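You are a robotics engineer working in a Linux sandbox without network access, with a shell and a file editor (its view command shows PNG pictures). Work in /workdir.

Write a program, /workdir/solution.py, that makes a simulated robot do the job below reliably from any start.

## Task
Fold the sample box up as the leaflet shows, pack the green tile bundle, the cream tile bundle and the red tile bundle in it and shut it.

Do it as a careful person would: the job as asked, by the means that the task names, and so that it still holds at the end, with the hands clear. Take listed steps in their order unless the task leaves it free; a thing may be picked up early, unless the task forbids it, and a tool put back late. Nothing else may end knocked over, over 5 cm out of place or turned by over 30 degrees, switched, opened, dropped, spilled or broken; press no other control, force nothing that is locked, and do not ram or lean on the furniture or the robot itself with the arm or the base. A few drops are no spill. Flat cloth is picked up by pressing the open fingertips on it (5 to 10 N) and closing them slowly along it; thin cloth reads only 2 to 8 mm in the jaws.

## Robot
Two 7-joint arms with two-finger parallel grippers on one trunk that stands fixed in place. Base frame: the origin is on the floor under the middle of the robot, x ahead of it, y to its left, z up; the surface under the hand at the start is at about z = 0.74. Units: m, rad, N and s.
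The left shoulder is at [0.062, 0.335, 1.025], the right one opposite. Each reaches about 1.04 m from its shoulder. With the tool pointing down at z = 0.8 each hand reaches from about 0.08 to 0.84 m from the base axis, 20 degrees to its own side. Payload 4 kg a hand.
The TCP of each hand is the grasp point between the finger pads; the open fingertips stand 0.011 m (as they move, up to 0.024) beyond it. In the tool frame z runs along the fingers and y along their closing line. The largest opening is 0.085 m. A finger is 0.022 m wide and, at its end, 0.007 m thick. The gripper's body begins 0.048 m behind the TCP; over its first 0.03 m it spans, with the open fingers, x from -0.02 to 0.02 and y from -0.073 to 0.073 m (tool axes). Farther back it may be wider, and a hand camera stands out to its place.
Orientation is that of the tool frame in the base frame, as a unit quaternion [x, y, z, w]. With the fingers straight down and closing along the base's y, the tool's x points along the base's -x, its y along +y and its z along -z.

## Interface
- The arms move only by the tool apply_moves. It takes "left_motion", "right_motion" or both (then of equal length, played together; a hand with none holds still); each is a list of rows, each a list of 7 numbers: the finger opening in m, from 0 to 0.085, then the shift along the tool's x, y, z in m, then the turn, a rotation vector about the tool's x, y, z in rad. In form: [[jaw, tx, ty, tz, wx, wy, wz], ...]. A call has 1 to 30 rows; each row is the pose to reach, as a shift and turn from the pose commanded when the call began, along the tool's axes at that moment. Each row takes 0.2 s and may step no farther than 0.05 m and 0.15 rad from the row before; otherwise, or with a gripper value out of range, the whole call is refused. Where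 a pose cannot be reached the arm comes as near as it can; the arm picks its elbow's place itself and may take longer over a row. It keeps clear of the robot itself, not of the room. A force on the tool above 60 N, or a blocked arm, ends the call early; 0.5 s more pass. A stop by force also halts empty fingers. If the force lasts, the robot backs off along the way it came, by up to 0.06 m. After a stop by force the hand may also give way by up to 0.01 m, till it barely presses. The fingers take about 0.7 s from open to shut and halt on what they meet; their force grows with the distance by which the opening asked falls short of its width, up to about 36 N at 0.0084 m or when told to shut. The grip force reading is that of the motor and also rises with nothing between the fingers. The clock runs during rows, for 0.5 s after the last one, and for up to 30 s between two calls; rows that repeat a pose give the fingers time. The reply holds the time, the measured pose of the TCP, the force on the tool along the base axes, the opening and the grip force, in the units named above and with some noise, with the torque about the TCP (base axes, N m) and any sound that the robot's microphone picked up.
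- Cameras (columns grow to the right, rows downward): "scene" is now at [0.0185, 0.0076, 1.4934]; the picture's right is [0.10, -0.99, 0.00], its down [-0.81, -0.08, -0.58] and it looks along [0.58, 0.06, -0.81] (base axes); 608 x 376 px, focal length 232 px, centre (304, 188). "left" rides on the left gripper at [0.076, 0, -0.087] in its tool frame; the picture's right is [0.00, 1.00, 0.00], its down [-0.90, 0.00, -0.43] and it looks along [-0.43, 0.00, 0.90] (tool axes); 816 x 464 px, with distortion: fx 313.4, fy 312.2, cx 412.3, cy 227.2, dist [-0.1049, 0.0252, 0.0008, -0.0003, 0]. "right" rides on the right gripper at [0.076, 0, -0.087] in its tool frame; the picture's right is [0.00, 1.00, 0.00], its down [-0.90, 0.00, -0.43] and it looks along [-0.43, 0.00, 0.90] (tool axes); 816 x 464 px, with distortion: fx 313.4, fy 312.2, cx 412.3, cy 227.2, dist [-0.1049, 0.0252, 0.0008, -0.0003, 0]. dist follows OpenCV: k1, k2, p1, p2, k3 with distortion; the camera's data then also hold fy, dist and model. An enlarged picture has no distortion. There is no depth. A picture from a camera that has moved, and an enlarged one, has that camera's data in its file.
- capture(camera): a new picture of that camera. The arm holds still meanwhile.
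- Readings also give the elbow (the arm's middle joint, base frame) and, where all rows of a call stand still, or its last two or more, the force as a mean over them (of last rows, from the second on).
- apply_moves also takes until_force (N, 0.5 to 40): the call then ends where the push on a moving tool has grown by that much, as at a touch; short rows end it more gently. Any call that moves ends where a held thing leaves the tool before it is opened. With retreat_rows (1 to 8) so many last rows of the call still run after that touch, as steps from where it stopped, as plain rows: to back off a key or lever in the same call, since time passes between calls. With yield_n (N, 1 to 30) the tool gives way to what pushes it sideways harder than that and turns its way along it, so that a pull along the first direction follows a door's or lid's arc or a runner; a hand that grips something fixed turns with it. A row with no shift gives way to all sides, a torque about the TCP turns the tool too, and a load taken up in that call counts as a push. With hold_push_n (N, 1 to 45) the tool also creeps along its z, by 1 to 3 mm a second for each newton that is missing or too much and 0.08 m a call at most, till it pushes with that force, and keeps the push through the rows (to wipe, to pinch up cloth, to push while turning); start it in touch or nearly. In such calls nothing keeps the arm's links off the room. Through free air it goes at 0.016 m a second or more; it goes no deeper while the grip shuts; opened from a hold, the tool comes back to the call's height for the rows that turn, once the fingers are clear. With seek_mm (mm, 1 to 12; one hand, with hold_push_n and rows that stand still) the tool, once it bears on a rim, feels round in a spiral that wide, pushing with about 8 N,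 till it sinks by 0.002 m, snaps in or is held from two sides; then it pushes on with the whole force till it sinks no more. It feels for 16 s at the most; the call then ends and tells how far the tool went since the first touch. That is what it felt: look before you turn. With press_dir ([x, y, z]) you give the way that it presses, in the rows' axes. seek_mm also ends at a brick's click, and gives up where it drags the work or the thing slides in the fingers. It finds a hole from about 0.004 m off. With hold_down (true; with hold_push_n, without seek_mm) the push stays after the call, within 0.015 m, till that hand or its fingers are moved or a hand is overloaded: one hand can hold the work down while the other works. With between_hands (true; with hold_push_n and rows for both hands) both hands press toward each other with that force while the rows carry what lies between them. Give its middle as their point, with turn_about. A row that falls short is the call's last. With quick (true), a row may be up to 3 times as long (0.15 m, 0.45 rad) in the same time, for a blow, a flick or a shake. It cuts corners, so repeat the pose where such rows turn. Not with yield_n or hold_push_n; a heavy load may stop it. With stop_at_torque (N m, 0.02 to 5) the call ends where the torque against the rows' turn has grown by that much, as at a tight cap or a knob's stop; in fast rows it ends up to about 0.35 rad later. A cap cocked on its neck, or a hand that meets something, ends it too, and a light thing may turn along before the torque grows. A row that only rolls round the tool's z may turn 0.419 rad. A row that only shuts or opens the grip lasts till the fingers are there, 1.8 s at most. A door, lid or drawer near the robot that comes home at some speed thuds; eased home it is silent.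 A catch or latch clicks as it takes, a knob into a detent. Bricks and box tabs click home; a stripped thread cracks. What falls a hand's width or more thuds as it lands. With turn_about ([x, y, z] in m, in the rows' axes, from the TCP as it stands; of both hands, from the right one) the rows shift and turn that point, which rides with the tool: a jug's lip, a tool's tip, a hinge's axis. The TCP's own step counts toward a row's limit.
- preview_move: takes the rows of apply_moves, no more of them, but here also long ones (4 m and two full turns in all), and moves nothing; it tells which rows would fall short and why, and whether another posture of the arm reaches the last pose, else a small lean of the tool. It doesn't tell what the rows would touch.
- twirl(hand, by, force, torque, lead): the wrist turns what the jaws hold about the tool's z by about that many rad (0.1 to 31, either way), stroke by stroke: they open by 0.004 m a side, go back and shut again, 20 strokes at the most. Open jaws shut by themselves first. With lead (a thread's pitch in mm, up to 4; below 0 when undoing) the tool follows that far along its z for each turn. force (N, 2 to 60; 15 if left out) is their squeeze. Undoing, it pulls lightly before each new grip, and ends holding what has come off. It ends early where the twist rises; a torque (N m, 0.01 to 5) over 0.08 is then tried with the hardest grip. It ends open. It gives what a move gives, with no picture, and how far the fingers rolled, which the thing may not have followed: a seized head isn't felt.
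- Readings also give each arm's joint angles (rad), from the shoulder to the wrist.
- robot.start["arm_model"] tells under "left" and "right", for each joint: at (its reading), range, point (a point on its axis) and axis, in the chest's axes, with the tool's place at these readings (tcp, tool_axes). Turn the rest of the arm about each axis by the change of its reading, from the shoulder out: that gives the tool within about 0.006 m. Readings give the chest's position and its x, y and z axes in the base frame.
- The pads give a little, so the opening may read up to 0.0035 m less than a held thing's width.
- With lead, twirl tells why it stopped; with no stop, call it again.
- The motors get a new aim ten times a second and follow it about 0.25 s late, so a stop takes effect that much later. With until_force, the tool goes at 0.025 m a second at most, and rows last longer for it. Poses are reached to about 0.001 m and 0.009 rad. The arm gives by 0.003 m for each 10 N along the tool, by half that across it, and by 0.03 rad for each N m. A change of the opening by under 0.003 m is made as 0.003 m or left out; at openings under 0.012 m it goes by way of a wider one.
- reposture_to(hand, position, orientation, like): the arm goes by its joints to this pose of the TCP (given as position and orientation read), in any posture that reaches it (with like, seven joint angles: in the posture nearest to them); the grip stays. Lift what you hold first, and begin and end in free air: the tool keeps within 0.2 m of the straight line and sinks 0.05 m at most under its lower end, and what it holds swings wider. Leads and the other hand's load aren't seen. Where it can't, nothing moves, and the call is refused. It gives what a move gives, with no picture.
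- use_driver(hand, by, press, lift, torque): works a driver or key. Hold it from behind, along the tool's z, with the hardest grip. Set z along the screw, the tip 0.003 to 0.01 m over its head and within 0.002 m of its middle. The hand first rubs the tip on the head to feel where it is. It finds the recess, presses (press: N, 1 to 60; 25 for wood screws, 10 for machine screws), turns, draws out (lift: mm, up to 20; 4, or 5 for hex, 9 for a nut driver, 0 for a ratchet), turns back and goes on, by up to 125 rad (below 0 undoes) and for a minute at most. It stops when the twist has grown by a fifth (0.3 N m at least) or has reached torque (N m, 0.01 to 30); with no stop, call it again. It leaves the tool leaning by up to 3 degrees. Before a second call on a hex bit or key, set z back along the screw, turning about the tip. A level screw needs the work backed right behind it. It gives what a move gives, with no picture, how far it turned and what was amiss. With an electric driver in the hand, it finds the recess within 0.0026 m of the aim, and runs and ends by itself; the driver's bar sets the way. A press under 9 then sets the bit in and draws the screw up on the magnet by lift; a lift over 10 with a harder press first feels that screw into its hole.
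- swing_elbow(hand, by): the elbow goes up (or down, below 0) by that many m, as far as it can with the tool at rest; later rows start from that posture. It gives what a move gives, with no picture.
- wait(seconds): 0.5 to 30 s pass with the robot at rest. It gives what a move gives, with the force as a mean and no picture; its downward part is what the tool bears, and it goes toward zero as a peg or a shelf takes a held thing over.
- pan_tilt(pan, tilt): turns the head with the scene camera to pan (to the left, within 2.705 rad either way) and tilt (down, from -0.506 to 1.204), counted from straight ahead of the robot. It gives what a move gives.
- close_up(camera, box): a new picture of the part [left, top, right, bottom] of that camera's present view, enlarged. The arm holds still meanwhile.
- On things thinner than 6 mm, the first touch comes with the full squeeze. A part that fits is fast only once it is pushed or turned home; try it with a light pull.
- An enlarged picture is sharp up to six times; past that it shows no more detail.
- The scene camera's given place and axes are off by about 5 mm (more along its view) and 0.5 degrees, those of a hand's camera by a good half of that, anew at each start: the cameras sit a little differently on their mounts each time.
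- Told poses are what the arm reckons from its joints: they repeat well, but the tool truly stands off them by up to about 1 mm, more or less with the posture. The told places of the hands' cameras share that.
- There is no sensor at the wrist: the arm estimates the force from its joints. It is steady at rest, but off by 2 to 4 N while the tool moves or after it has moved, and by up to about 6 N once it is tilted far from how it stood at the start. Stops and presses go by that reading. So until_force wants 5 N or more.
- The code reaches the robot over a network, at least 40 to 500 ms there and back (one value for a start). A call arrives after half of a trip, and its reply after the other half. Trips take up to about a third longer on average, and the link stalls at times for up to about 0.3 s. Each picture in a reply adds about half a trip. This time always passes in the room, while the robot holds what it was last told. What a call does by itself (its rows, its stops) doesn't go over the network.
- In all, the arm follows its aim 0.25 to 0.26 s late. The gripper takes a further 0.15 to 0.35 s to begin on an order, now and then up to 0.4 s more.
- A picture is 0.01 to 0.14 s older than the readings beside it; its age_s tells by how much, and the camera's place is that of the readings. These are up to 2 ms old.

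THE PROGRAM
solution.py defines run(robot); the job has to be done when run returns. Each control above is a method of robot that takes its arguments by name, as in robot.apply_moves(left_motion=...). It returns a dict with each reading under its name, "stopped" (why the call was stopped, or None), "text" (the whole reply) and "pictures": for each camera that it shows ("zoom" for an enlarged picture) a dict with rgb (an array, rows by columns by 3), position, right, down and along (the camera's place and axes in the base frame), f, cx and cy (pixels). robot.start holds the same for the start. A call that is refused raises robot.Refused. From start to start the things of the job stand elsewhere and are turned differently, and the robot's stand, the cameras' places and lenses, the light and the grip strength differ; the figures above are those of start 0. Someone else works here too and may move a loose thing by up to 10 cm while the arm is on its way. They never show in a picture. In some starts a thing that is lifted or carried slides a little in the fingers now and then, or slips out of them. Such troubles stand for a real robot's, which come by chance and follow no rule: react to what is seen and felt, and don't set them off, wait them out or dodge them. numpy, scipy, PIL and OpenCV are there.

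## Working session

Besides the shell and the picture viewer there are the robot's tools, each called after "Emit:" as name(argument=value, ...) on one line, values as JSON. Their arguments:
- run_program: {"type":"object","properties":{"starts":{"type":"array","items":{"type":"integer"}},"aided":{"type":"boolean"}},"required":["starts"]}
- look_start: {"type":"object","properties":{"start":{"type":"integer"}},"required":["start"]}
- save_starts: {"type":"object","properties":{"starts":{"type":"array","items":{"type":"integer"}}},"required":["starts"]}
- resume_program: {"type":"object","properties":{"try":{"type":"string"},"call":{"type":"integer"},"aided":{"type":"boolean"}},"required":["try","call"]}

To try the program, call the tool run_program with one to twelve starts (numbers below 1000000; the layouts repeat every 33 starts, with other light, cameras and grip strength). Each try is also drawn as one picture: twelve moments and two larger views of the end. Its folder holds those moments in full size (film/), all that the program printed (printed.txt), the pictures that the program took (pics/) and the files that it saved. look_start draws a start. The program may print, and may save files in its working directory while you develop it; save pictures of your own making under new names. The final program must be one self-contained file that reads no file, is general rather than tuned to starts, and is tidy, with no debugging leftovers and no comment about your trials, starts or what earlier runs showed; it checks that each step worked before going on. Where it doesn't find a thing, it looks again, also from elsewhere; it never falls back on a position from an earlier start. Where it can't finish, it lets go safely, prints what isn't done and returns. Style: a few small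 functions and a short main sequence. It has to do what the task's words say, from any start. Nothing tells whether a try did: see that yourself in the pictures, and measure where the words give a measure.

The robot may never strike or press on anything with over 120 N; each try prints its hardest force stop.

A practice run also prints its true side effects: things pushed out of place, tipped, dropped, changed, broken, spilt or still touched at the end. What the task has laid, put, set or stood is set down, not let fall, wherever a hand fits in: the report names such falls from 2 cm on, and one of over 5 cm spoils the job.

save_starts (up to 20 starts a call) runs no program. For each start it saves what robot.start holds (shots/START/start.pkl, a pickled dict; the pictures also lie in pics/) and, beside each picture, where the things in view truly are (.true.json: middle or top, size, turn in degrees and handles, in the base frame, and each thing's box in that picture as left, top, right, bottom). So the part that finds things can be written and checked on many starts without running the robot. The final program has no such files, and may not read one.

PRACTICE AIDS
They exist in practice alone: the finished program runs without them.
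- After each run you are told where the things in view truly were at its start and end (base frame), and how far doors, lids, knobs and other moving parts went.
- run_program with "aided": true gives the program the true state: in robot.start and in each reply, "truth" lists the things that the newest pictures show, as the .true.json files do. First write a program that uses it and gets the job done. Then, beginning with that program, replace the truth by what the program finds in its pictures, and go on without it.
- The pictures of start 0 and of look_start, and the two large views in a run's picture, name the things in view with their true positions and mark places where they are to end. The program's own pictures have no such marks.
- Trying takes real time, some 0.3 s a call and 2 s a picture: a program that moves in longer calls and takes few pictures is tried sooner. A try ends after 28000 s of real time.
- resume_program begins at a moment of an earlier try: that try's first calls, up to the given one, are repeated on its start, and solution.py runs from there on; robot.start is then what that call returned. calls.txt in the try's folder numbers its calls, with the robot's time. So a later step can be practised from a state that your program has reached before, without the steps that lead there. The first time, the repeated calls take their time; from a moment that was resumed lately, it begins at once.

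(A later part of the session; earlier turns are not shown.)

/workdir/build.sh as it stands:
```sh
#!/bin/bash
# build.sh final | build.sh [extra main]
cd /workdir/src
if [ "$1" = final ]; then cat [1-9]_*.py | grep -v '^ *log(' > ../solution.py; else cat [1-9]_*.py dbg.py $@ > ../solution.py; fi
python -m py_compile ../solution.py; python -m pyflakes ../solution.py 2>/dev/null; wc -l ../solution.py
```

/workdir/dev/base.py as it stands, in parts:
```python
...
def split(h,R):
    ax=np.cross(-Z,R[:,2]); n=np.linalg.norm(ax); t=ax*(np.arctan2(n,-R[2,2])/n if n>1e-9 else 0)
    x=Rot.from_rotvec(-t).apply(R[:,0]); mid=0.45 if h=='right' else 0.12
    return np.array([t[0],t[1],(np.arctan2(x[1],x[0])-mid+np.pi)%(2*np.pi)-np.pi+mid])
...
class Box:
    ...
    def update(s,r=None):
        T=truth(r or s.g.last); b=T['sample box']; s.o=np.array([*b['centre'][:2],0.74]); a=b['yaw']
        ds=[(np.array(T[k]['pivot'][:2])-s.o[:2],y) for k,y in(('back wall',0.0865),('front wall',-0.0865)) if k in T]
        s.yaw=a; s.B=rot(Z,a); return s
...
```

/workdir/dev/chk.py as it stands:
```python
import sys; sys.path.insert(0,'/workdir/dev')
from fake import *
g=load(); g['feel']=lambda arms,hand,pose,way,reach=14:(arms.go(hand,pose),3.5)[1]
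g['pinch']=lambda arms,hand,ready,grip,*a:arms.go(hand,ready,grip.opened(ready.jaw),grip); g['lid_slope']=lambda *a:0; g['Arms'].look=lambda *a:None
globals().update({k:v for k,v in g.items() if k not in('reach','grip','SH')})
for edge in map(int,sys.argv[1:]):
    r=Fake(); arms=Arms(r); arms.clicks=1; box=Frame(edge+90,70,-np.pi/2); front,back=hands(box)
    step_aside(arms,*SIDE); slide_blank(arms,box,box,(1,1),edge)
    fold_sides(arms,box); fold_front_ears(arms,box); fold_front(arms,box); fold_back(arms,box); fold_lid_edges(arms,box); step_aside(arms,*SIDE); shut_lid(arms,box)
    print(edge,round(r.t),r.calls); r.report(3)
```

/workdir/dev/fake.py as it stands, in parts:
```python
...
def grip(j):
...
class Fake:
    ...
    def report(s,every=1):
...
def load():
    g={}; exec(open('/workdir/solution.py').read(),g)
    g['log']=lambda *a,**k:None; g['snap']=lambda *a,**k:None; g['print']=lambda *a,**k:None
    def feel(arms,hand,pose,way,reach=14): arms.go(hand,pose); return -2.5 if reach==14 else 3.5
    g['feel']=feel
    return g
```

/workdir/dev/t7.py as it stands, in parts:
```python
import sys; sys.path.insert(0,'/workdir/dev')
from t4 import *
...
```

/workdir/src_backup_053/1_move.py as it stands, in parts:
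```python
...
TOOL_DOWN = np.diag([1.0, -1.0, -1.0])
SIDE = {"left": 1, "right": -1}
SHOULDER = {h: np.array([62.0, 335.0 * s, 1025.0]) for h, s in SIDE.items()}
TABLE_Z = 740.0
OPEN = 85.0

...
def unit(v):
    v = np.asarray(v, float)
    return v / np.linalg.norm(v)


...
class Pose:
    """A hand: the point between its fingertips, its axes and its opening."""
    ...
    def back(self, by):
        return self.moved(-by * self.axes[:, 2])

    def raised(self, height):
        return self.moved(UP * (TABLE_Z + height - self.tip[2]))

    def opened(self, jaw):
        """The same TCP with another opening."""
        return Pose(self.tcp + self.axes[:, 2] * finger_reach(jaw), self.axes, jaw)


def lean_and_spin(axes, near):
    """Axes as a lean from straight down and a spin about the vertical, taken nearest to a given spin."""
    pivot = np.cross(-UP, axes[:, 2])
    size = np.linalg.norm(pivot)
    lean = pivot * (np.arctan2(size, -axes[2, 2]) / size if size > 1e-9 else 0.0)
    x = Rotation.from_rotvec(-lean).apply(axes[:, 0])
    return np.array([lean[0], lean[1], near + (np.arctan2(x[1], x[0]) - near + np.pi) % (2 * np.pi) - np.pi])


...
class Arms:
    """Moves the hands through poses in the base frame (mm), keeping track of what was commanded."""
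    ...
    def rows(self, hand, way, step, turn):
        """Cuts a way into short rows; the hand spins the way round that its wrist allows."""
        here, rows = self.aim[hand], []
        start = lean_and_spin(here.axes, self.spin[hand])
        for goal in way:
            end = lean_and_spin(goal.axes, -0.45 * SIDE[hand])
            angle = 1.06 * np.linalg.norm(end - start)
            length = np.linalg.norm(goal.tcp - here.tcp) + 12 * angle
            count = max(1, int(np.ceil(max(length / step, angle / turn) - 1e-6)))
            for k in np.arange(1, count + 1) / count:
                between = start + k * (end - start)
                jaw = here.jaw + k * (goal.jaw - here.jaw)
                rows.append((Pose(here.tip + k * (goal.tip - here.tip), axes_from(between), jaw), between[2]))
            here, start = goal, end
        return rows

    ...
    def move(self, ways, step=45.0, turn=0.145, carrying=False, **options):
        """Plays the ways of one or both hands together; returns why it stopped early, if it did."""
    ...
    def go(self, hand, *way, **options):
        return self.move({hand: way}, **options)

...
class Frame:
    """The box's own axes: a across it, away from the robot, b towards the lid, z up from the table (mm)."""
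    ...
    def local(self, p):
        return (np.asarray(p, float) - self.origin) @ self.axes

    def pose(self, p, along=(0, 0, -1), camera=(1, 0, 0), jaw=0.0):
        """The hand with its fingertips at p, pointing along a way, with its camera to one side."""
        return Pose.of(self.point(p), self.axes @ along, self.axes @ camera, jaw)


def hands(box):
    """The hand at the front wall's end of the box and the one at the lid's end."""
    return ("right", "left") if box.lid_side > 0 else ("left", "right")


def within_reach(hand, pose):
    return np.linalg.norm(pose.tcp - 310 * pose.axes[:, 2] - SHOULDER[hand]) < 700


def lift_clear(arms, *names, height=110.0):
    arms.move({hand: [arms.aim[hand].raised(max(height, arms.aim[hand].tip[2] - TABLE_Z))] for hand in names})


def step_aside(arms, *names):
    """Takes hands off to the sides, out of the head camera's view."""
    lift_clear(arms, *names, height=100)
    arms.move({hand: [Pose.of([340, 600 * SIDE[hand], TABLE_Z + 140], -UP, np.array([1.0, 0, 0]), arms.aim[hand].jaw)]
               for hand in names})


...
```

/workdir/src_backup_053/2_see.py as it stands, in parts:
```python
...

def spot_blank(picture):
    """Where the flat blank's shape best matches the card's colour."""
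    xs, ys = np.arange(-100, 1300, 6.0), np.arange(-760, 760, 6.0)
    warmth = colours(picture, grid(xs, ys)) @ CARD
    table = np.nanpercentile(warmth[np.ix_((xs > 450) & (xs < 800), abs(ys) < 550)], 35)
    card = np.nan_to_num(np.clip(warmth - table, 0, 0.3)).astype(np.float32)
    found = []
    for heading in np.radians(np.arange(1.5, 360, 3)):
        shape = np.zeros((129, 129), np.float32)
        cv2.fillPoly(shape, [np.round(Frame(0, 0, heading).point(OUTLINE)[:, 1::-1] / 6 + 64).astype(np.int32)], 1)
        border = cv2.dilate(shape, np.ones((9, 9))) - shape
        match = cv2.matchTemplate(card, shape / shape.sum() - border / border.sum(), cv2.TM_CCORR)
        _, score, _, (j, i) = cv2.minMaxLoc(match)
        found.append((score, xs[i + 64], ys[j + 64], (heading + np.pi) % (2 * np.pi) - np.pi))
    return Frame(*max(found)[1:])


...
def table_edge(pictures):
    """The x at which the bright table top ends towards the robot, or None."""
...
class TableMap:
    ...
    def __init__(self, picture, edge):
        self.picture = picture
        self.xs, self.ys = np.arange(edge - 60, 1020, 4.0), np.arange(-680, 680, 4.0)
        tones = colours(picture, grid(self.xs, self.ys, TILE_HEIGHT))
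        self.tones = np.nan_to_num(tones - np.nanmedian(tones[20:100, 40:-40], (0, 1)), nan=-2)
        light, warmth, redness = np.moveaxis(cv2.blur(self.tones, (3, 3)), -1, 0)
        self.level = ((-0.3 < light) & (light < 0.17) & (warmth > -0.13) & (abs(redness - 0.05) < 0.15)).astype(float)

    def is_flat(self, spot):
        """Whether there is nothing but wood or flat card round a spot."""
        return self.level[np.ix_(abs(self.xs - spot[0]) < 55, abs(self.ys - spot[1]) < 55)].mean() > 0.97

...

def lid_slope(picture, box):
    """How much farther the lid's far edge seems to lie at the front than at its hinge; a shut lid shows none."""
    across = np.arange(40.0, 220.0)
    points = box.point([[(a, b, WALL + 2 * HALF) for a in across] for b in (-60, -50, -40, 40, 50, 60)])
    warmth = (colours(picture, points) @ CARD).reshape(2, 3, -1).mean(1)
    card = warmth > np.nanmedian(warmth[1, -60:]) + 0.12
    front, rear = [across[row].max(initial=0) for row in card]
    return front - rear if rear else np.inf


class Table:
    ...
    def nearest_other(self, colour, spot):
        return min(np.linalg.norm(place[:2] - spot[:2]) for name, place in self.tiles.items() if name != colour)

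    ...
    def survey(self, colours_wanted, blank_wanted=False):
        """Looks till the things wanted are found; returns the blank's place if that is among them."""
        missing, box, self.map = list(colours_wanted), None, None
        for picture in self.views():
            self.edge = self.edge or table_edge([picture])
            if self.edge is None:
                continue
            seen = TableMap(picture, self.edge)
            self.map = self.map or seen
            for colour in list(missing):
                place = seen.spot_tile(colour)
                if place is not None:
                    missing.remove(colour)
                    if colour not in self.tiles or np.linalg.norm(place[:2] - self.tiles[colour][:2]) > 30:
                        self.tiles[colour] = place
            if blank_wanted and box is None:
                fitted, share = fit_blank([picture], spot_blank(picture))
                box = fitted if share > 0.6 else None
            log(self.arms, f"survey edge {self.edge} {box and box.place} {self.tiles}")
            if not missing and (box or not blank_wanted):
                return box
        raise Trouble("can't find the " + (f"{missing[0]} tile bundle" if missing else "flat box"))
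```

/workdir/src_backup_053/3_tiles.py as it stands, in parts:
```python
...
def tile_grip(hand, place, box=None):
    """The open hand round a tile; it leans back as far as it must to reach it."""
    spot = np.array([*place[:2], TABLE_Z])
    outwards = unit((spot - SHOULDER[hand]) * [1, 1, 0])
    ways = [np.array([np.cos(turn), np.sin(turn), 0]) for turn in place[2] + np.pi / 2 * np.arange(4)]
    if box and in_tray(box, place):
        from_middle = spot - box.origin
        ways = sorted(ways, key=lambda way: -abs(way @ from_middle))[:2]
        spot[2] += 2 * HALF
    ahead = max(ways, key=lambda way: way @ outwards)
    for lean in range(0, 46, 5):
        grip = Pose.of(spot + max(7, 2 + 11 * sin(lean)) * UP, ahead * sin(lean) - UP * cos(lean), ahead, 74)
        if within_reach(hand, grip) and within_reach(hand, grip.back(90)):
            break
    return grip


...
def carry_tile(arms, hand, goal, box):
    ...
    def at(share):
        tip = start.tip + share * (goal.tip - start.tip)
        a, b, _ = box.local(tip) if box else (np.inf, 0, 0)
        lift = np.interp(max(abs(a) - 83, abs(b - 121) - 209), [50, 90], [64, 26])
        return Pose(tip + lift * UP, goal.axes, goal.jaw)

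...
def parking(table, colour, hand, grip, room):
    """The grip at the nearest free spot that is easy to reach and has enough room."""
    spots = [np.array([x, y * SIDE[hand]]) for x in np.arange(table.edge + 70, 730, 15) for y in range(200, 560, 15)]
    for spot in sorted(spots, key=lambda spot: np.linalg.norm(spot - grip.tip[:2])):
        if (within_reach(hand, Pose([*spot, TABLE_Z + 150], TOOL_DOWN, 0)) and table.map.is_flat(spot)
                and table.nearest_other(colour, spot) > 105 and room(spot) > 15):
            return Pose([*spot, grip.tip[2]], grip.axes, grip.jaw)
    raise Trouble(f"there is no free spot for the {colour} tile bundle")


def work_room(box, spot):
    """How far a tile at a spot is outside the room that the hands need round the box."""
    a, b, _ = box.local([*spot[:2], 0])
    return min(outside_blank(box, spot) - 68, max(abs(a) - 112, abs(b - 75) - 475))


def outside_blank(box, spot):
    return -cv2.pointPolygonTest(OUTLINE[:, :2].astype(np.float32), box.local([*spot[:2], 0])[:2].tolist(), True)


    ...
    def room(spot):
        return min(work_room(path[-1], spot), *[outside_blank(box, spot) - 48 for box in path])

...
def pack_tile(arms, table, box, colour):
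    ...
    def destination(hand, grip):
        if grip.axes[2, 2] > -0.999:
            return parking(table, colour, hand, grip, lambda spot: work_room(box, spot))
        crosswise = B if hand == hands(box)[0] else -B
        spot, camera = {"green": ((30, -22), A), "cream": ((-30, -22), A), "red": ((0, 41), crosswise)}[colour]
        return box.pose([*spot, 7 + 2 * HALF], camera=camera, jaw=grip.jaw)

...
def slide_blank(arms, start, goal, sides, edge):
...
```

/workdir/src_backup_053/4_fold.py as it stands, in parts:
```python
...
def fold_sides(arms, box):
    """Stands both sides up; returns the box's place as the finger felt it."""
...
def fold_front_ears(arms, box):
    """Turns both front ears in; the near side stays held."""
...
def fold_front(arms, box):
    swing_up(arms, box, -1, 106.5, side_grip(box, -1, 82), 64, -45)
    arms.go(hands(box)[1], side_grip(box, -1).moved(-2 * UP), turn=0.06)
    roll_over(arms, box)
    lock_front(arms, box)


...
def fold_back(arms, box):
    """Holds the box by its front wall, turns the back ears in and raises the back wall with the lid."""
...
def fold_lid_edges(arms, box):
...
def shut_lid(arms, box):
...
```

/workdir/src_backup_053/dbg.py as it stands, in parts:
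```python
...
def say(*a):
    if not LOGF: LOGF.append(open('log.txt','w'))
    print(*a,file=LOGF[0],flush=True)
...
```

```bash
cd /workdir && for e in 435 485 535 585; do python dev/chk.py $e > /tmp/o$e.txt 2>&1 & done; wait; python - <<'E'
import re
L={e:open(f'/tmp/o{e}.txt').read().split('\n')[1:-1] for e in (435,485,535,585)}
for rows in zip(*L.values()):
    print(rows[0][3:21],[re.search(r'hi=(\d+)',r).group(1) for r in rows], rows[2][21:])
print([len(v) for v in L.values()])
E
```

```text
 slide_blank       ['490', '538', '594', '642'] lo=421 hi=594 mast=642 j6=45 gap=258 low=33 j7=79
 start_far_side    ['615', '661', '714', '761'] lo=376 hi=714 mast=368 j6=84 gap=106 low=5 j7=126
 <lambda>          ['311', '346', '649', '695'] lo=600 hi=649 mast=633 j6=70 gap=106 low=28 j7=47
 start_far_side    ['619', '665', '797', '846'] lo=388 hi=797 mast=383 j6=95 gap=34 low=5 j7=124
 fold_sides        ['529', '573', '619', '664'] lo=599 hi=619 mast=633 j6=66 gap=77 low=30 j7=47
 fold_side         ['708', '755', '753', '801'] lo=707 hi=753 mast=709 j6=98 gap=128 low=92 j7=110
 fold_sides        ['521', '566', '702', '749'] lo=702 hi=702 mast=709 j6=70 gap=137 low=48 j7=109
 <lambda>          ['655', '701', '690', '740'] lo=611 hi=690 mast=713 j6=74 gap=60 low=49 j7=9
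 fold_ear          ['603', '652', '714', '759'] lo=702 hi=714 mast=709 j6=80 gap=107 low=49 j7=111
 let_go            ['612', '657', '606', '649'] lo=557 hi=606 mast=547 j6=57 gap=120 low=52 j7=110
 <lambda>          ['590', '633', '588', '637'] lo=456 hi=588 mast=575 j6=60 gap=57 low=49 j7=23
 fold_ear          ['450', '498', '579', '626'] lo=516 hi=579 mast=500 j6=84 gap=106 low=9 j7=112
 swing_up          ['489', '532', '557', '600'] lo=557 hi=557 mast=547 j6=42 gap=133 low=48 j7=106
 fold_front        ['447', '488', '599', '646'] lo=564 hi=599 mast=641 j6=71 gap=54 low=36 j7=47
 roll_over         ['492', '540', '597', '645'] lo=582 hi=597 mast=641 j6=53 gap=57 low=44 j7=19
 lock_front        ['505', '551', '595', '642'] lo=595 hi=595 mast=643 j6=53 gap=62 low=46 j7=18
 let_go            ['505', '552', '606', '653'] lo=595 hi=606 mast=639 j6=62 gap=56 low=81 j7=18
 lock_front        ['510', '556', '596', '643'] lo=596 hi=596 mast=643 j6=54 gap=60 low=59 j7=18
 <lambda>          ['512', '557', '562', '606'] lo=557 hi=562 mast=547 j6=46 gap=60 low=49 j7=109
 let_go            ['490', '529', '649', '693'] lo=609 hi=649 mast=590 j6=58 gap=84 low=35 j7=123
 start_back_ear    ['563', '605', '612', '656'] lo=607 hi=612 mast=601 j6=48 gap=89 low=38 j7=123
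 let_go            ['536', '577', '652', '697'] lo=623 hi=652 mast=611 j6=77 gap=89 low=35 j7=117
 start_back_ear    ['565', '609', '658', '704'] lo=654 hi=658 mast=654 j6=78 gap=89 low=38 j7=114
 let_go            ['579', '622', '720', '767'] lo=483 hi=720 mast=521 j6=83 gap=55 low=49 j7=97
 fold_ear          ['631', '678', '627', '672'] lo=540 hi=627 mast=643 j6=84 gap=105 low=9 j7=52
 swing_up          ['535', '579', '599', '646'] lo=573 hi=599 mast=690 j6=83 gap=109 low=93 j7=46
 fold_back         ['517', '562', '684', '733'] lo=669 hi=684 mast=872 j6=90 gap=281 low=88 j7=31
 <lambda>          ['605', '652', '685', '734'] lo=647 hi=685 mast=823 j6=92 gap=238 low=92 j7=121
 twist             ['580', '629', '615', '662'] lo=469 hi=615 mast=684 j6=85 gap=263 low=92 j7=71
 <lambda>          ['567', '614', '496', '544'] lo=469 hi=496 mast=682 j6=75 gap=239 low=94 j7=44
 twist             ['417', '462', '617', '663'] lo=536 hi=617 mast=769 j6=90 gap=290 low=99 j7=43
 <lambda>          ['513', '559', '584', '633'] lo=566 hi=584 mast=656 j6=76 gap=245 low=36 j7=40
 twist             ['496', '543', '595', '643'] lo=595 hi=595 mast=643 j6=54 gap=999 low=55 j7=18
 let_go            ['509', '555', '622', '667'] lo=613 hi=622 mast=627 j6=63 gap=175 low=22 j7=17
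 fold_lid_edges    ['536', '580', '714', '763'] lo=459 hi=714 mast=536 j6=81 gap=29 low=50 j7=9
 overfold_wing     ['611', '660', '626', '671'] lo=615 hi=626 mast=627 j6=55 gap=62 low=24 j7=8
 fold_lid_edges    ['528', '572', '575', '616'] lo=405 hi=575 mast=561 j6=52 gap=181 low=142 j7=44
 step_aside        ['538', '582', '575', '624'] lo=457 hi=575 mast=706 j6=74 gap=999 low=50 j7=48
 shut_lid          ['478', '526', '515', '564'] lo=431 hi=515 mast=685 j6=67 gap=999 low=35 j7=138
 <lambda>          ['426', '466', '720', '756'] lo=508 hi=720 mast=570 j6=112 gap=82 low=60 j7=128
 raise_lid         ['654', '686', '615', '660'] lo=563 hi=615 mast=656 j6=92 gap=132 low=10 j7=75
 swing_lid_over    ['525', '569', '613', '659'] lo=568 hi=613 mast=633 j6=73 gap=87 low=51 j7=48
 tuck_flap         ['523', '568', '636', '680'] lo=622 hi=636 mast=627 j6=58 gap=104 low=72 j7=21
 press_lid_home    ['549', '592', '642', '686'] lo=583 hi=642 mast=626 j6=75 gap=106 low=76 j7=46
 shut_lid          ['556', '598', '586', '629'] lo=411 hi=586 mast=578 j6=71 gap=297 low=119 j7=44
[46, 46, 45, 45]
```

```bash
cd /workdir && cat > dev/chk.py <<'E'
import sys; sys.path.insert(0,'/workdir/dev')
from fake import *
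g=load(); g['feel']=lambda arms,hand,pose,way,reach=14:(arms.go(hand,pose),3.5)[1]
def pinch(arms,hand,ready,grip,*a): arms.go(hand,ready,grip.opened(ready.jaw),grip)
g['pinch']=pinch; g['lid_slope']=lambda *a:0; g['Arms'].look=lambda *a:None
globals().update({k:v for k,v in g.items() if k not in('reach','grip','SH')})
for edge in map(int,sys.argv[1:]):
    r=Fake(); arms=Arms(r); arms.clicks=1; box=Frame(edge+90,70,-np.pi/2); front,back=hands(box)
    step_aside(arms,*SIDE); slide_blank(arms,box,box,(1,1),edge)
    fold_sides(arms,box); fold_front_ears(arms,box); fold_front(arms,box); fold_back(arms,box); fold_lid_edges(arms,box); step_aside(arms,*SIDE); shut_lid(arms,box)
    print(edge,round(r.t),r.calls); r.report(1)
E
for e in 435 535 585; do python dev/chk.py $e > /tmp/o$e.txt 2>&1 & done; wait; cat /tmp/o535.txt; grep '!' /tmp/o585.txt
```

```text
  ! step_aside       lo=407 hi=570 mast=539 j6=72 gap=999 low=177 j7=178
    slide_blank      lo=421 hi=594 mast=642 j6=45 gap=258 low=33 j7=79
  ! start_far_side   lo=376 hi=714 mast=368 j6=84 gap=155 low=5 j7=126
  ! <lambda>         lo=384 hi=384 mast=377 j6=17 gap=168 low=5 j7=125
  ! start_far_side   lo=371 hi=711 mast=362 j6=84 gap=100 low=5 j7=127
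    fold_sides       lo=600 hi=680 mast=633 j6=76 gap=106 low=28 j7=47
  ! fold_side        lo=373 hi=373 mast=364 j6=18 gap=105 low=5 j7=127
  ! <lambda>         lo=384 hi=384 mast=377 j6=17 gap=98 low=5 j7=125
  ! fold_side        lo=388 hi=804 mast=383 j6=99 gap=34 low=5 j7=124
    fold_sides       lo=594 hi=619 mast=633 j6=66 gap=76 low=30 j7=47
  ! hold_side        lo=702 hi=757 mast=709 j6=98 gap=126 low=48 j7=111
    fold_ear         lo=610 hi=700 mast=699 j6=79 gap=51 low=49 j7=9
    let_go           lo=702 hi=714 mast=709 j6=80 gap=107 low=48 j7=111
    hold_side        lo=557 hi=677 mast=547 j6=70 gap=107 low=48 j7=111
    fold_ear         lo=446 hi=588 mast=575 j6=60 gap=51 low=49 j7=23
    swing_up         lo=516 hi=582 mast=500 j6=84 gap=106 low=9 j7=112
    fold_front       lo=529 hi=557 mast=515 j6=42 gap=133 low=47 j7=107
    roll_over        lo=563 hi=599 mast=641 j6=73 gap=54 low=35 j7=48
    lock_front       lo=582 hi=598 mast=641 j6=54 gap=55 low=44 j7=19
    let_go           lo=595 hi=604 mast=643 j6=60 gap=59 low=46 j7=18
    lock_front       lo=594 hi=606 mast=639 j6=62 gap=56 low=78 j7=18
    fold_back        lo=596 hi=604 mast=643 j6=60 gap=59 low=57 j7=18
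    let_go           lo=557 hi=571 mast=547 j6=52 gap=60 low=48 j7=111
    start_back_ear   lo=591 hi=649 mast=568 j6=58 gap=75 low=35 j7=123
    let_go           lo=607 hi=620 mast=601 j6=54 gap=89 low=35 j7=123
    start_back_ear   lo=623 hi=654 mast=606 j6=77 gap=89 low=35 j7=119
    let_go           lo=654 hi=666 mast=654 j6=83 gap=89 low=35 j7=114
    fold_ear         lo=483 hi=725 mast=521 j6=84 gap=46 low=49 j7=106
    swing_up         lo=537 hi=627 mast=622 j6=88 gap=105 low=9 j7=52
    fold_back        lo=573 hi=608 mast=687 j6=85 gap=101 low=92 j7=46
    twist            lo=469 hi=700 mast=648 j6=94 gap=226 low=36 j7=121
    let_go           lo=595 hi=610 mast=643 j6=64 gap=999 low=55 j7=18
    fold_lid_edges   lo=613 hi=628 mast=627 j6=63 gap=175 low=22 j7=17
    overfold_wing    lo=451 hi=721 mast=536 j6=87 gap=26 low=46 j7=20
    fold_lid_edges   lo=615 hi=626 mast=627 j6=55 gap=62 low=24 j7=8
    step_aside       lo=405 hi=626 mast=558 j6=55 gap=62 low=136 j7=44
    shut_lid         lo=437 hi=576 mast=694 j6=74 gap=999 low=42 j7=48
  ! raise_lid        lo=431 hi=720 mast=569 j6=112 gap=82 low=35 j7=138
  ! swing_lid_over   lo=563 hi=624 mast=623 j6=95 gap=126 low=8 j7=79
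    tuck_flap        lo=568 hi=615 mast=633 j6=76 gap=87 low=42 j7=48
    press_lid_home   lo=617 hi=641 mast=626 j6=59 gap=103 low=72 j7=23
    shut_lid         lo=578 hi=642 mast=626 j6=75 gap=105 low=59 j7=47
    step_aside       lo=408 hi=648 mast=577 j6=76 gap=153 low=97 j7=44
  ! step_aside       lo=407 hi=570 mast=539 j6=72 gap=999 low=177 j7=178
  ! start_far_side   lo=416 hi=761 mast=416 j6=100 gap=155 low=5 j7=115
  ! <lambda>         lo=424 hi=424 mast=426 j6=11 gap=168 low=5 j7=111
  ! start_far_side   lo=411 hi=758 mast=410 j6=101 gap=100 low=5 j7=117
  ! fold_sides       lo=646 hi=727 mast=682 j6=91 gap=106 low=28 j7=46
  ! fold_side        lo=412 hi=412 mast=412 j6=13 gap=105 low=5 j7=116
  ! <lambda>         lo=424 hi=424 mast=426 j6=11 gap=98 low=5 j7=111
  ! fold_side        lo=429 hi=852 mast=432 j6=99 gap=34 low=5 j7=108
  ! hold_side        lo=749 hi=805 mast=759 j6=98 gap=126 low=48 j7=113
  ! fold_ear         lo=659 hi=749 mast=746 j6=98 gap=51 low=49 j7=7
  ! let_go           lo=749 hi=759 mast=759 j6=95 gap=107 low=48 j7=113
  ! fold_ear         lo=529 hi=772 mast=570 j6=105 gap=46 low=49 j7=105
  ! twist            lo=518 hi=748 mast=696 j6=105 gap=226 low=36 j7=111
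  ! overfold_wing    lo=499 hi=770 mast=582 j6=100 gap=26 low=46 j7=15
  ! raise_lid        lo=434 hi=756 mast=619 j6=123 gap=82 low=35 j7=131
  ! swing_lid_over   lo=609 hi=669 mast=669 j6=99 gap=126 low=8 j7=78
```

```bash
cd /workdir && python - <<'E'
import re
def sub(f,a,b,n=1):
    s=open(f).read(); assert s.count(a)>=1,(f,a); 
    assert n!=1 or s.count(a)==1,(f,a,s.count(a))
    open(f,'w').write(s.replace(a,b))
m='src/1_move.py'
sub(m,'''TABLE_Z = 740.0
''','''ARM, HAND = 712.0, 310.0  # From the shoulder to the wrist with the elbow still a little bent, and on to the TCP.
TABLE_Z = 740.0
''')
sub(m,'''def lean_and_spin(axes, near):''','''def stretch(hand, pose):
    """How much longer the arm would have to be to take a pose."""
    return np.linalg.norm(pose.tcp - HAND * pose.axes[:, 2] - SHOULDER[hand]) - ARM


def reachable(hand, pose):
    """A pose, leant outwards about its TCP if the arm is too short for it as it is."""
    if stretch(hand, pose) <= 0:
        return pose
    line, along = pose.tcp - SHOULDER[hand], pose.axes[:, 2]
    distance = np.linalg.norm(line)
    allowed = np.arccos(min(1, (distance ** 2 + HAND ** 2 - ARM ** 2) / (2 * HAND * distance)))
    lean = Rotation.from_rotvec((np.arccos(along @ line / distance) - allowed) * unit(np.cross(along, line)))
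    return Pose(pose.tcp + lean.apply(pose.tip - pose.tcp), lean.as_matrix() @ pose.axes, pose.jaw)


def lean_and_spin(axes, near):''')
sub(m,'''        for goal in way:
            end =''','''        for goal in [reachable(hand, pose) for pose in way]:
            end =''')
sub(m,'''def within_reach(hand, pose):
    return np.linalg.norm(pose.tcp - 310 * pose.axes[:, 2] - SHOULDER[hand]) < 700


''','')
t='src/3_tiles.py'
sub(t,'''        if within_reach(hand, grip) and within_reach(hand, grip.back(90)):''','''        if max(stretch(hand, grip), stretch(hand, grip.back(90))) < -10:''')
sub(t,'''    """The grip at the nearest free spot that is easy to reach and has enough room."""
    spots = [np.array([x, y * SIDE[hand]]) for x in np.arange(table.edge + 70, 730, 15) for y in range(200, 560, 15)]
    for spot in sorted(spots, key=lambda spot: np.linalg.norm(spot - grip.tip[:2])):
        if (within_reach(hand, Pose([*spot, TABLE_Z + 150], TOOL_DOWN, 0)) and table.map.is_flat(spot)
                and table.nearest_other(colour, spot) > 105 and room(spot) > 15):
''','''    """The grip at a free spot that has enough room; a near one that is easy to reach is best."""
    def effort(spot):
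        above = Pose([*spot, TABLE_Z + 180], TOOL_DOWN, 0)
        return np.linalg.norm(spot - grip.tip[:2]) + 10 * max(0, stretch(hand, above))

    spots = [np.array([x, y * SIDE[hand]]) for x in np.arange(table.edge + 70, 830, 15) for y in range(200, 560, 15)]
    for spot in sorted(spots, key=effort):
        if table.map.is_flat(spot) and table.nearest_other(colour, spot) > 105 and room(spot) > 15:
''')
sub(t,'''def outside_blank(box, spot):''','''def outside_box(box, spot):
    """How far a spot is outside the folded box with its lid laid back."""
    a, b, _ = box.local([*spot[:2], 0])
    return max(abs(a) - 83, abs(b - 121) - 209)


def outside_blank(box, spot):''')
sub(t,'''        a, b, _ = box.local(tip) if box else (np.inf, 0, 0)
        lift = np.interp(max(abs(a) - 83, abs(b - 121) - 209), [50, 90], [64, 26])
''','''        lift = np.interp(outside_box(box, tip), [50, 90], [64, 26]) if box else 26
''')
sub(t,'''lambda spot: work_room(box, spot))''','''lambda spot: outside_box(box, spot) - 75)''')
s='src/2_see.py'
sub(s,'def spot_blank(picture):','def spot_blank(picture, edge):')
sub(s,'(xs > 450) & (xs < 800)','(xs > edge + 30) & (xs < edge + 400)')
sub(s,'spot_blank(picture))','spot_blank(picture, self.edge))')
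sub(s,'np.arange(edge - 60, 1020, 4.0)','np.arange(edge - 60, max(1020, edge + 520), 4.0)')
E
./build.sh; grep -n "within_reach" solution.py; for e in 435 535 585; do python dev/chk.py $e > /tmp/o$e.txt 2>&1 & done; wait; awk '{split($0,a,"hi="); if (a[2]+0>700 || /gap=[12][0-9] /) print}' /tmp/o535.txt; echo;  awk '{split($0,a,"hi="); if (a[2]+0>700 || /gap=[12]?[0-9] /) print}' /tmp/o585.txt; cat dev/t10.py | head -40
```

```text
1252 ../solution.py
  ! start_far_side   lo=376 hi=712 mast=368 j6=83 gap=155 low=5 j7=126
  ! start_far_side   lo=371 hi=711 mast=362 j6=84 gap=100 low=5 j7=127
  ! fold_side        lo=388 hi=712 mast=383 j6=79 gap=33 low=5 j7=124
    hold_side        lo=702 hi=712 mast=708 j6=79 gap=126 low=48 j7=111
    let_go           lo=702 hi=712 mast=708 j6=79 gap=107 low=48 j7=111
    fold_ear         lo=483 hi=712 mast=521 j6=83 gap=46 low=49 j7=106
    overfold_wing    lo=451 hi=712 mast=536 j6=82 gap=26 low=46 j7=20
    raise_lid        lo=431 hi=712 mast=569 j6=107 gap=84 low=35 j7=138

  ! start_far_side   lo=416 hi=712 mast=416 j6=74 gap=147 low=5 j7=115
  ! start_far_side   lo=411 hi=712 mast=410 j6=76 gap=93 low=5 j7=117
  ! fold_side        lo=429 hi=712 mast=432 j6=71 gap=32 low=5 j7=108
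    hold_side        lo=710 hi=712 mast=718 j6=70 gap=127 low=46 j7=109
    fold_ear         lo=659 hi=712 mast=738 j6=77 gap=54 low=47 j7=7
    let_go           lo=711 hi=712 mast=717 j6=70 gap=111 low=45 j7=109
    let_go           lo=699 hi=711 mast=703 j6=95 gap=89 low=35 j7=114
    fold_ear         lo=529 hi=712 mast=570 j6=93 gap=46 low=46 j7=105
    twist            lo=518 hi=712 mast=696 j6=94 gap=226 low=36 j7=111
    overfold_wing    lo=499 hi=712 mast=582 j6=78 gap=26 low=46 j7=17
    raise_lid        lo=434 hi=712 mast=592 j6=101 gap=93 low=35 j7=131
from t9 import *
for k in range(len(C)):
    r=one((k,'green',S.TILES['green']))
    if r and r[1]<0.35: print(r,C[k][2]['green'])
```

Emit:
run_program(starts=[26,30,31], aided=true)

```text
start 26: the program ran to its end; ended at 685 s after 278 calls; force stops 0; side effects: none; picture: runs/056_start26/film.png
truly, at the start (base frame, m): sample box middle [0.663, -0.06, 0.741], turned 174.0 degrees; green tile bundle middle [0.845, 0.181, 0.749], turned -108.0 degrees; sample box inside top [0.662, -0.062, 0.743], turned 174.0 degrees; cream tile bundle middle [0.73, 0.237, 0.749], turned 117.0 degrees; red tile bundle middle [0.585, -0.474, 0.749], turned -171.0 degrees; sample box right lid wing middle [0.544, -0.272, 0.741], turned to 0.0 degrees (shut 90.0, open 0.0); sample box right back ear middle [0.545, -0.161, 0.741], turned to 0.0 degrees (shut 90.0, open 0.0); sample box lid middle [0.641, -0.278, 0.741], turned to 0.0 degrees (shut 90.0, open 0.0); sample box right front ear middle [0.567, 0.062, 0.741], turned to -0.0 degrees (shut 90.0, open 0.0); sample box lid flap middle [0.631, -0.38, 0.741], turned to 0.0 degrees (shut 90.0, open 0.0); sample box back wall middle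 [0.652, -0.172, 0.741], turned to -0.0 degrees (shut 90.0, open 0.0); sample box right side middle [0.556, -0.05, 0.741], turned to -0.0 degrees (shut 90.0, open 0.0); sample box inner wall middle [0.679, 0.109, 0.741], turned to -0.0 degrees (shut 90.0, open 0.0); sample box wall top middle [0.676, 0.08, 0.741], turned to -0.0 degrees (shut 90.0, open 0.0); sample box left lid wing middle [0.737, -0.291, 0.741], turned to 0.0 degrees (shut 90.0, open 0.0); sample box front wall middle [0.673, 0.052, 0.741], turned to -0.0 degrees (shut 90.0, open 0.0)
truly, at the end (base frame, m): sample box middle [0.574, 0.071, 0.741], turned 180.0 degrees; green tile bundle middle [0.603, 0.092, 0.752], turned -90.0 degrees; sample box inside top [0.574, 0.069, 0.743], turned 180.0 degrees; cream tile bundle middle [0.543, 0.091, 0.752], turned 90.0 degrees
truly, parts that move: sample box right lid wing turns from 90 (shut) to 0 (open) degrees: 0 at the start, 0 to 159.7 on the way, 94.7 at the end; sample box right back ear turns from 90 (shut) to 0 (open) degrees: 0 at the start, -27.9 to 146.8 on the way, 89.5 at the end; sample box lid turns from 90 (shut) to 0 (open) degrees: 0 at the start, -2 to 93.4 on the way, 93.4 at the end; sample box right front ear turns from 90 (shut) to 0 (open) degrees: -0 at the start, -27.9 to 147.2 on the way, 89.6 at the end; sample box lid flap turns from 90 (shut) to 0 (open) degrees: 0 at the start, -0.1 to 99.8 on the way, 86.6 at the end; sample box back wall turns from 90 (shut) to 0 (open) degrees: -0 at the start, -1.7 to 90.5 on the way, 88.6 at the end; sample box right side turns from 90 (shut) to 0 (open) degrees: -0 at the start, -0.7 to 146.7 on the way, 89.7 at the end; sample box inner wall turns from 90 (shut) to 0 (open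) degrees: -0 at the start, -0 to 108.5 on the way, 91.9 at the end
The box is folded, packed and shut.

start 30: the program ran to its end; ended at 656 s after 265 calls; force stops 0; side effects: none; picture: runs/056_start30/film.png
truly, at the start (base frame, m): sample box middle [0.654, 0.19, 0.741], turned 167.0 degrees; green tile bundle middle [0.739, 0.431, 0.749], turned 79.0 degrees; sample box inside top [0.654, 0.188, 0.743], turned 167.0 degrees; cream tile bundle middle [0.639, 0.45, 0.749], turned 71.0 degrees; red tile bundle middle [0.819, -0.201, 0.749], turned 168.0 degrees; sample box right front ear middle [0.575, 0.324, 0.741], turned to -0.0 degrees (shut 90.0, open 0.0); sample box right lid wing middle [0.51, -0.005, 0.741], turned to 0.0 degrees (shut 90.0, open 0.0); sample box right side middle [0.55, 0.214, 0.741], turned to -0.0 degrees (shut 90.0, open 0.0); sample box wall top middle [0.686, 0.327, 0.741], turned to -0.0 degrees (shut 90.0, open 0.0); sample box inner wall middle [0.692, 0.355, 0.741], turned to -0.0 degrees (shut 90.0, open 0.0); sample box front wall middle [0.679, 0.299, 0.741], turned to -0.0 degrees (shut 90.0, open 0.0); sample box right back ear middle [0.525, 0.105, 0.741], turned to 0.0 degrees (shut 90.0, open 0.0); sample box lid middle [0.605, -0.024, 0.741], turned to 0.0 degrees (shut 90.0, open 0.0); sample box lid flap middle [0.582, -0.123, 0.741], turned to 0.0 degrees (shut 90.0, open 0.0); sample box back wall middle [0.629, 0.08, 0.741], turned to -0.0 degrees (shut 90.0, open 0.0); sample box left front ear middle [0.784, 0.275, 0.741], turned to -0.0 degrees (shut 90.0, open 0.0)
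truly, at the end (base frame, m): sample box middle [0.572, 0.07, 0.741], turned 180.0 degrees; green tile bundle middle [0.603, 0.09, 0.752], turned 89.0 degrees; sample box inside top [0.572, 0.068, 0.743], turned 180.0 degrees; cream tile bundle middle [0.541, 0.09, 0.752], turned 89.0 degrees
truly, parts that move: sample box right front ear turns from 90 (shut) to 0 (open) degrees: -0 at the start, -27.9 to 147.6 on the way, 89.6 at the end; sample box right lid wing turns from 90 (shut) to 0 (open) degrees: 0 at the start, -0.3 to 159.2 on the way, 94.7 at the end; sample box right side turns from 90 (shut) to 0 (open) degrees: -0 at the start, -0.5 to 146.6 on the way, 89.7 at the end; sample box wall top turns from 90 (shut) to 0 (open) degrees: -0 at the start, -0 to 98.2 on the way, 86.7 at the end; sample box inner wall turns from 90 (shut) to 0 (open) degrees: -0 at the start, -0 to 107.6 on the way, 92.5 at the end; sample box front wall turns from 90 (shut) to 0 (open) degrees: -0 at the start, -0 to 90.8 on the way, 89.5 at the end; sample box right back ear turns from 90 (shut) to 0 (open) degrees: 0 at the start, -27.9 to 143.7 on the way, 89.5 at the end; sample box lid turns from 90 (shut) to 0 (open) degrees: 0 at the start, -1.5 to 94.1 on the way, 94.1 at the end
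The box is folded, packed and shut.

start 31: the program ran to its end; ended at 720 s after 304 calls; force stops 0; side effects: none; picture: runs/056_start31/film.png
truly, at the start (base frame, m): sample box middle [0.683, 0.217, 0.741], turned 166.0 degrees; green tile bundle middle [0.722, 0.506, 0.749], turned 153.0 degrees; sample box inside top [0.682, 0.216, 0.743], turned 166.0 degrees; cream tile bundle middle [0.819, 0.421, 0.749], turned 20.0 degrees; red tile bundle middle [0.915, -0.238, 0.749], turned 180.0 degrees; sample box right lid wing middle [0.535, 0.024, 0.741], turned to 0.0 degrees (shut 90.0, open 0.0); sample box right front ear middle [0.606, 0.352, 0.741], turned to -0.0 degrees (shut 90.0, open 0.0); sample box right side middle [0.579, 0.243, 0.741], turned to -0.0 degrees (shut 90.0, open 0.0); sample box lid flap middle [0.605, -0.095, 0.741], turned to 0.0 degrees (shut 90.0, open 0.0); sample box right back ear middle [0.552, 0.134, 0.741], turned to 0.0 degrees (shut 90.0, open 0.0); sample box lid middle [0.63, 0.004, 0.741], turned to 0.0 degrees (shut 90.0, open 0.0); sample box front wall middle [0.71, 0.326, 0.741], turned to -0.0 degrees (shut 90.0, open 0.0); sample box wall top middle [0.717, 0.354, 0.741], turned to -0.0 degrees (shut 90.0, open 0.0); sample box inner wall middle [0.724, 0.382, 0.741], turned to -0.0 degrees (shut 90.0, open 0.0); sample box back wall middle [0.656, 0.108, 0.741], turned to -0.0 degrees (shut 90.0, open 0.0); sample box left lid wing middle [0.723, -0.022, 0.741], turned to 0.0 degrees (shut 90.0, open 0.0)
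truly, at the end (base frame, m): sample box middle [0.625, 0.071, 0.741], turned 180.0 degrees; green tile bundle middle [0.654, 0.091, 0.752], turned 180.0 degrees; sample box inside top [0.625, 0.069, 0.743], turned 180.0 degrees; cream tile bundle middle [0.595, 0.092, 0.752], turned 0.0 degrees
truly, parts that move: sample box right lid wing turns from 90 (shut) to 0 (open) degrees: 0 at the start, 0 to 158.5 on the way, 94.1 at the end; sample box right front ear turns from 90 (shut) to 0 (open) degrees: -0 at the start, -27.9 to 146.4 on the way, 89.6 at the end; sample box right side turns from 90 (shut) to 0 (open) degrees: -0 at the start, -0.1 to 146.5 on the way, 89.6 at the end; sample box lid flap turns from 90 (shut) to 0 (open) degrees: 0 at the start, 0 to 102.2 on the way, 85.6 at the end; sample box right back ear turns from 90 (shut) to 0 (open) degrees: 0 at the start, -27.9 to 145.8 on the way, 89.5 at the end; sample box lid turns from 90 (shut) to 0 (open) degrees: 0 at the start, -1.9 to 94.1 on the way, 94.1 at the end; sample box front wall turns from 90 (shut) to 0 (open) degrees: -0 at the start, -0 to 90.7 on the way, 89.5 at the end; sample box wall top turns from 90 (shut) to 0 (open) degrees: -0 at the start, -0 to 98.2 on the way, 86.3 at the end
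The box is folded, packed and shut.
```

```bash
cd /workdir; cut -c1-150 runs/056_start31/log.txt; cat runs/056_start31/printed.txt | tail -3 | cut -c1-300
```

```text
   J 6 left [0.11, 0.24, 0.36, 1.6, -0.09, 1.31, -0.27] [ 459  397 1031]
   J 10 left [-0.21, 0.24, -0.05, 1.59, 0.01, 1.31, 2.21] [ 459  397 1031]
   J 13 left [-0.76, 0.34, -0.82, 1.57, 0.25, 1.34, 3.06] [ 459  397 1031]
18 survey edge 537.0 [690.4 215.4  -1.8] {'green': array([740. , 507.5,   1.1]), 'cream': array([829. , 417.5,   0.3]), 'red': array([ 929.5, -241.8, 
22 cream [819.2 423.8   0.4] 0.27:
27 grasped 47.9:
35 cream [636.2 533.    0.4] 0.20: cream@[636 530 749]
38 survey edge 537.0 [690.2 215.7  -1.8] {'green': array([740. , 507.5,   1.1]), 'cream': array([636.2, 533. ,   0.4]), 'red': array([ 929.5, -241.8, 
44 blank [686.1 217.9] -103.8 1.00 edge 290.0:
57 slid (1, -1) [647.6  70.   -1.6]: @[663 134 -95   0]
59 blank [665.3 135.6] -95.6 1.00 edge 533.0:
64 survey edge 533.0 [669.8 133.2  -1.7] {'green': array([740. , 507.5,   1.1]), 'cream': array([636.2, 533. ,   0.4]), 'red': array([ 929.5, -241.8, 
68 survey edge 533.0 [669.8 133.2  -1.7] {'green': array([740. , 507.5,   1.1]), 'cream': array([636.2, 533. ,   0.4]), 'red': array([ 929.5, -241.8, 
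69 survey edge 533.0 [669.8 133.2  -1.7] {'green': array([740. , 507.5,   1.1]), 'cream': array([636.2, 533. ,   0.4]), 'red': array([ 929.5, -241.8, 
73 blank [666.  135.6] -95.2 1.00 edge 533.0:
81 slid (1, -1) [651.4  70.   -1.6]: @[653  69 -90   0]
84 blank [654.7  71. ] -90.0 1.00 edge 533.0:
91 slid (1, 1) [623.   70.   -1.6]: @[620  70 -90   0]
93 blank [622.5  72. ] -90.4 1.00 edge 533.0:
105 felt 1.1: F11/7
110 up: BW=12 FW=2 LFE=3 LS=54 RS=6 @[658  72 -93  56] F14/2
122 far side started: BW=0 LS=22 RS=1 @[623  69 -89   0]
129 felt 6.2: F16/5
138 over: FW=0 RBE=-15 RFE=-15 RS=143 @[625  69 -88   0] F15/18
155 side: RBE=-13 RFE=-13 RS=87 F15/3
169 over: LBE=-9 LFE=-9 LS=139 @[621  69 -90   0] F15/15
186 side: LBE=-6 LFE=-6 LS=85 F15/3
199 pinched side 2.7: LS=90 @[624  70 -90   0]
216 ear over 4: LFE=145
219 ear: LFE=86
229 pinched side 2.7: LS=85 RS=90
246 ear over 4: RFE=146
249 ear: RFE=86
251 lifted: RS=64 @[619  69 -90  18]
258 lowered: FW=16 IW=7 RS=82 WT=8 @[625  69 -91   1]
263 raised: FW=84 IW=3 LFE=89 RFE=88 WT=4
268 top: FW=91 IW=12 LFE=98 RFE=95 RS=90 WT=70 @[626  67 -91   0]
276 drooped: IW=46 LFE=91 LS=91 RFE=90 WT=98
286 squeezed 9.2: IW=109 WT=72 @[624  71 -90   0]
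289 free: IW=100 WT=79
   ~ 292 heard: click, click
292 pressed: IW=93 WT=86 F14/5
300 pinched front wall 9.5: F1/7
313 ear started: LBE=50
317 ear left: LBE=26
327 ear started: RBE=51
330 ear left: RBE=27
348 ear over 2: LBE=144
351 ear: LBE=85
368 ear over 3: RBE=145
370 ear: RBE=86
373 lifted: BW=-2
380 lowered: LID=5
385 raised: LID=12 FL=2
401 back wall: LID=-0
407 pinched wing 2.7:
418 wing: LW=49
426 pinched wing 2.7:
437 wing: RW=50
444 pinched flap 2.7: FL=0
456 flap: FL=55
471 over: BW=3 LW=155 @[624  70 -91   3] F9/6
487 wing: LW=94 F10/3
495 over: RW=158 F9/7
511 wing: RW=95 F9/2
520 survey edge 533.0 None {'green': array([740. , 507.5,   1.1]), 'cream': array([636.2, 533. ,   0.4]), 'red': array([ 929.5, -241.8,    0.1])}: @[6
524 green [725.2 507.5   1.1] 0.26:
529 grasped 38.4: green@[776 582 749]
532 green [770.2 557.   -0. ] 0.05:
536 survey edge 533.0 None {'green': array([782.2, 575.2,   0.9]), 'cream': array([636.2, 533. ,   0.4]), 'red': array([ 929.5, -241.8,    0.1])}:
540 green [774.8 585.5   1.1] 0.34:
546 grasped 47.9:
555 green [724.2 469.2   1.1] 0.26: green@[722 468 749]
560 grasped 47.9:
571 green [652.5  94.2   0. ] 0.26: green@[652  92 752]
574 cream [636.2 533.    0.4] 0.21:
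578 grasped 47.9:
589 cream [593.   94.2  -0. ] 0.40: cream@[593  92 752]
598 red [ 917.  -239.5    0. ] 0.40:
603 grasped 47.9:
614 red [ 725.  -366.5    0. ] 0.36: red@[ 723 -365  749]
619 grasped 47.9:
633 red [626.   27.2   0. ] 0.33: red@[624  27 752]
652 pinched wing 2.7:
672 lid raised: @[625  71 -90   0]
680 lid up: BW=72 LID=5
686 lid over: BW=90 LBE=90 LID=54 RBE=90
694 flap bent: BW=85 LID=70 FL=99
696 flap in: BW=86 LID=81 FL=102 F6/8
700 lid 85 short -0.1: BW=88 LID=86 FL=92
702 lid 93 short 0.7: LID=94 FL=86
720 shut, slope 0.0:
The box is folded, packed and shut.
```

View /workdir/runs/056_start31/film.png

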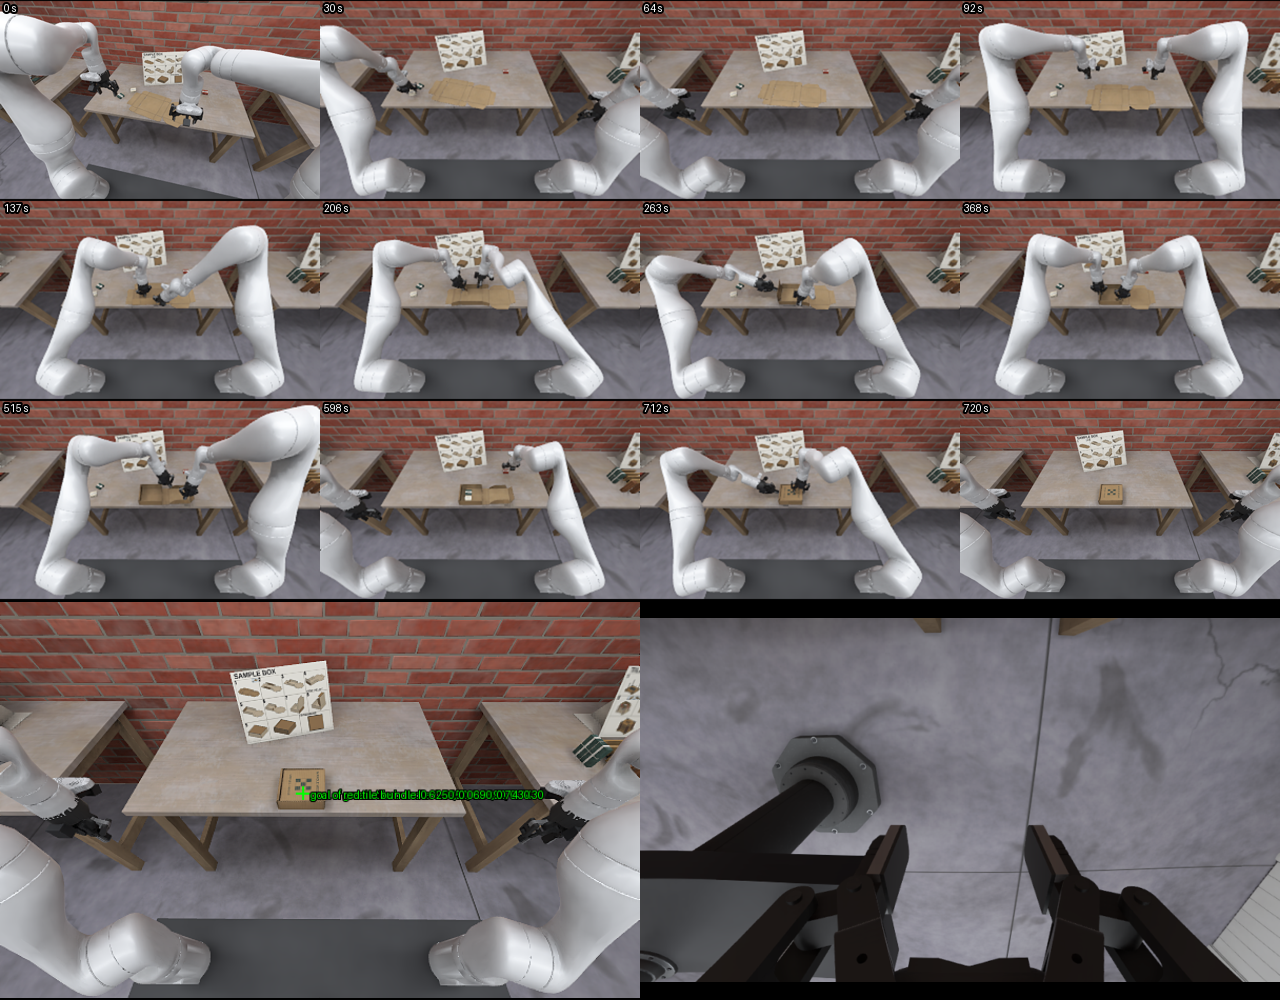

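```bash
cd /workdir && python - <<'E'
def sub(f,a,b):
    s=open(f).read(); assert s.count(a)==1,(f,a,s.count(a))
    open(f,'w').write(s.replace(a,b))
sub('src/1_move.py','''    arms.move({hand: [arms.aim[hand].raised(max(height, arms.aim[hand].tip[2] - TABLE_Z))] for hand in names})
''','''    low = [hand for hand in names if arms.aim[hand].tip[2] < TABLE_Z + height - 1]
    if low:
        arms.move({hand: [arms.aim[hand].raised(height)] for hand in low})
''')
open('src/x2.py','w').write('''
_run=run
def run(robot):
    global ARM
    edge=table_edge([robot.start['pictures']['scene']]) or 430
    ARM=662.0 if edge>500 else 612.0
    say('ARM',ARM,edge)
    _run(robot)
''')
E
./build.sh x2.py
```

```text
1262 ../solution.py
```

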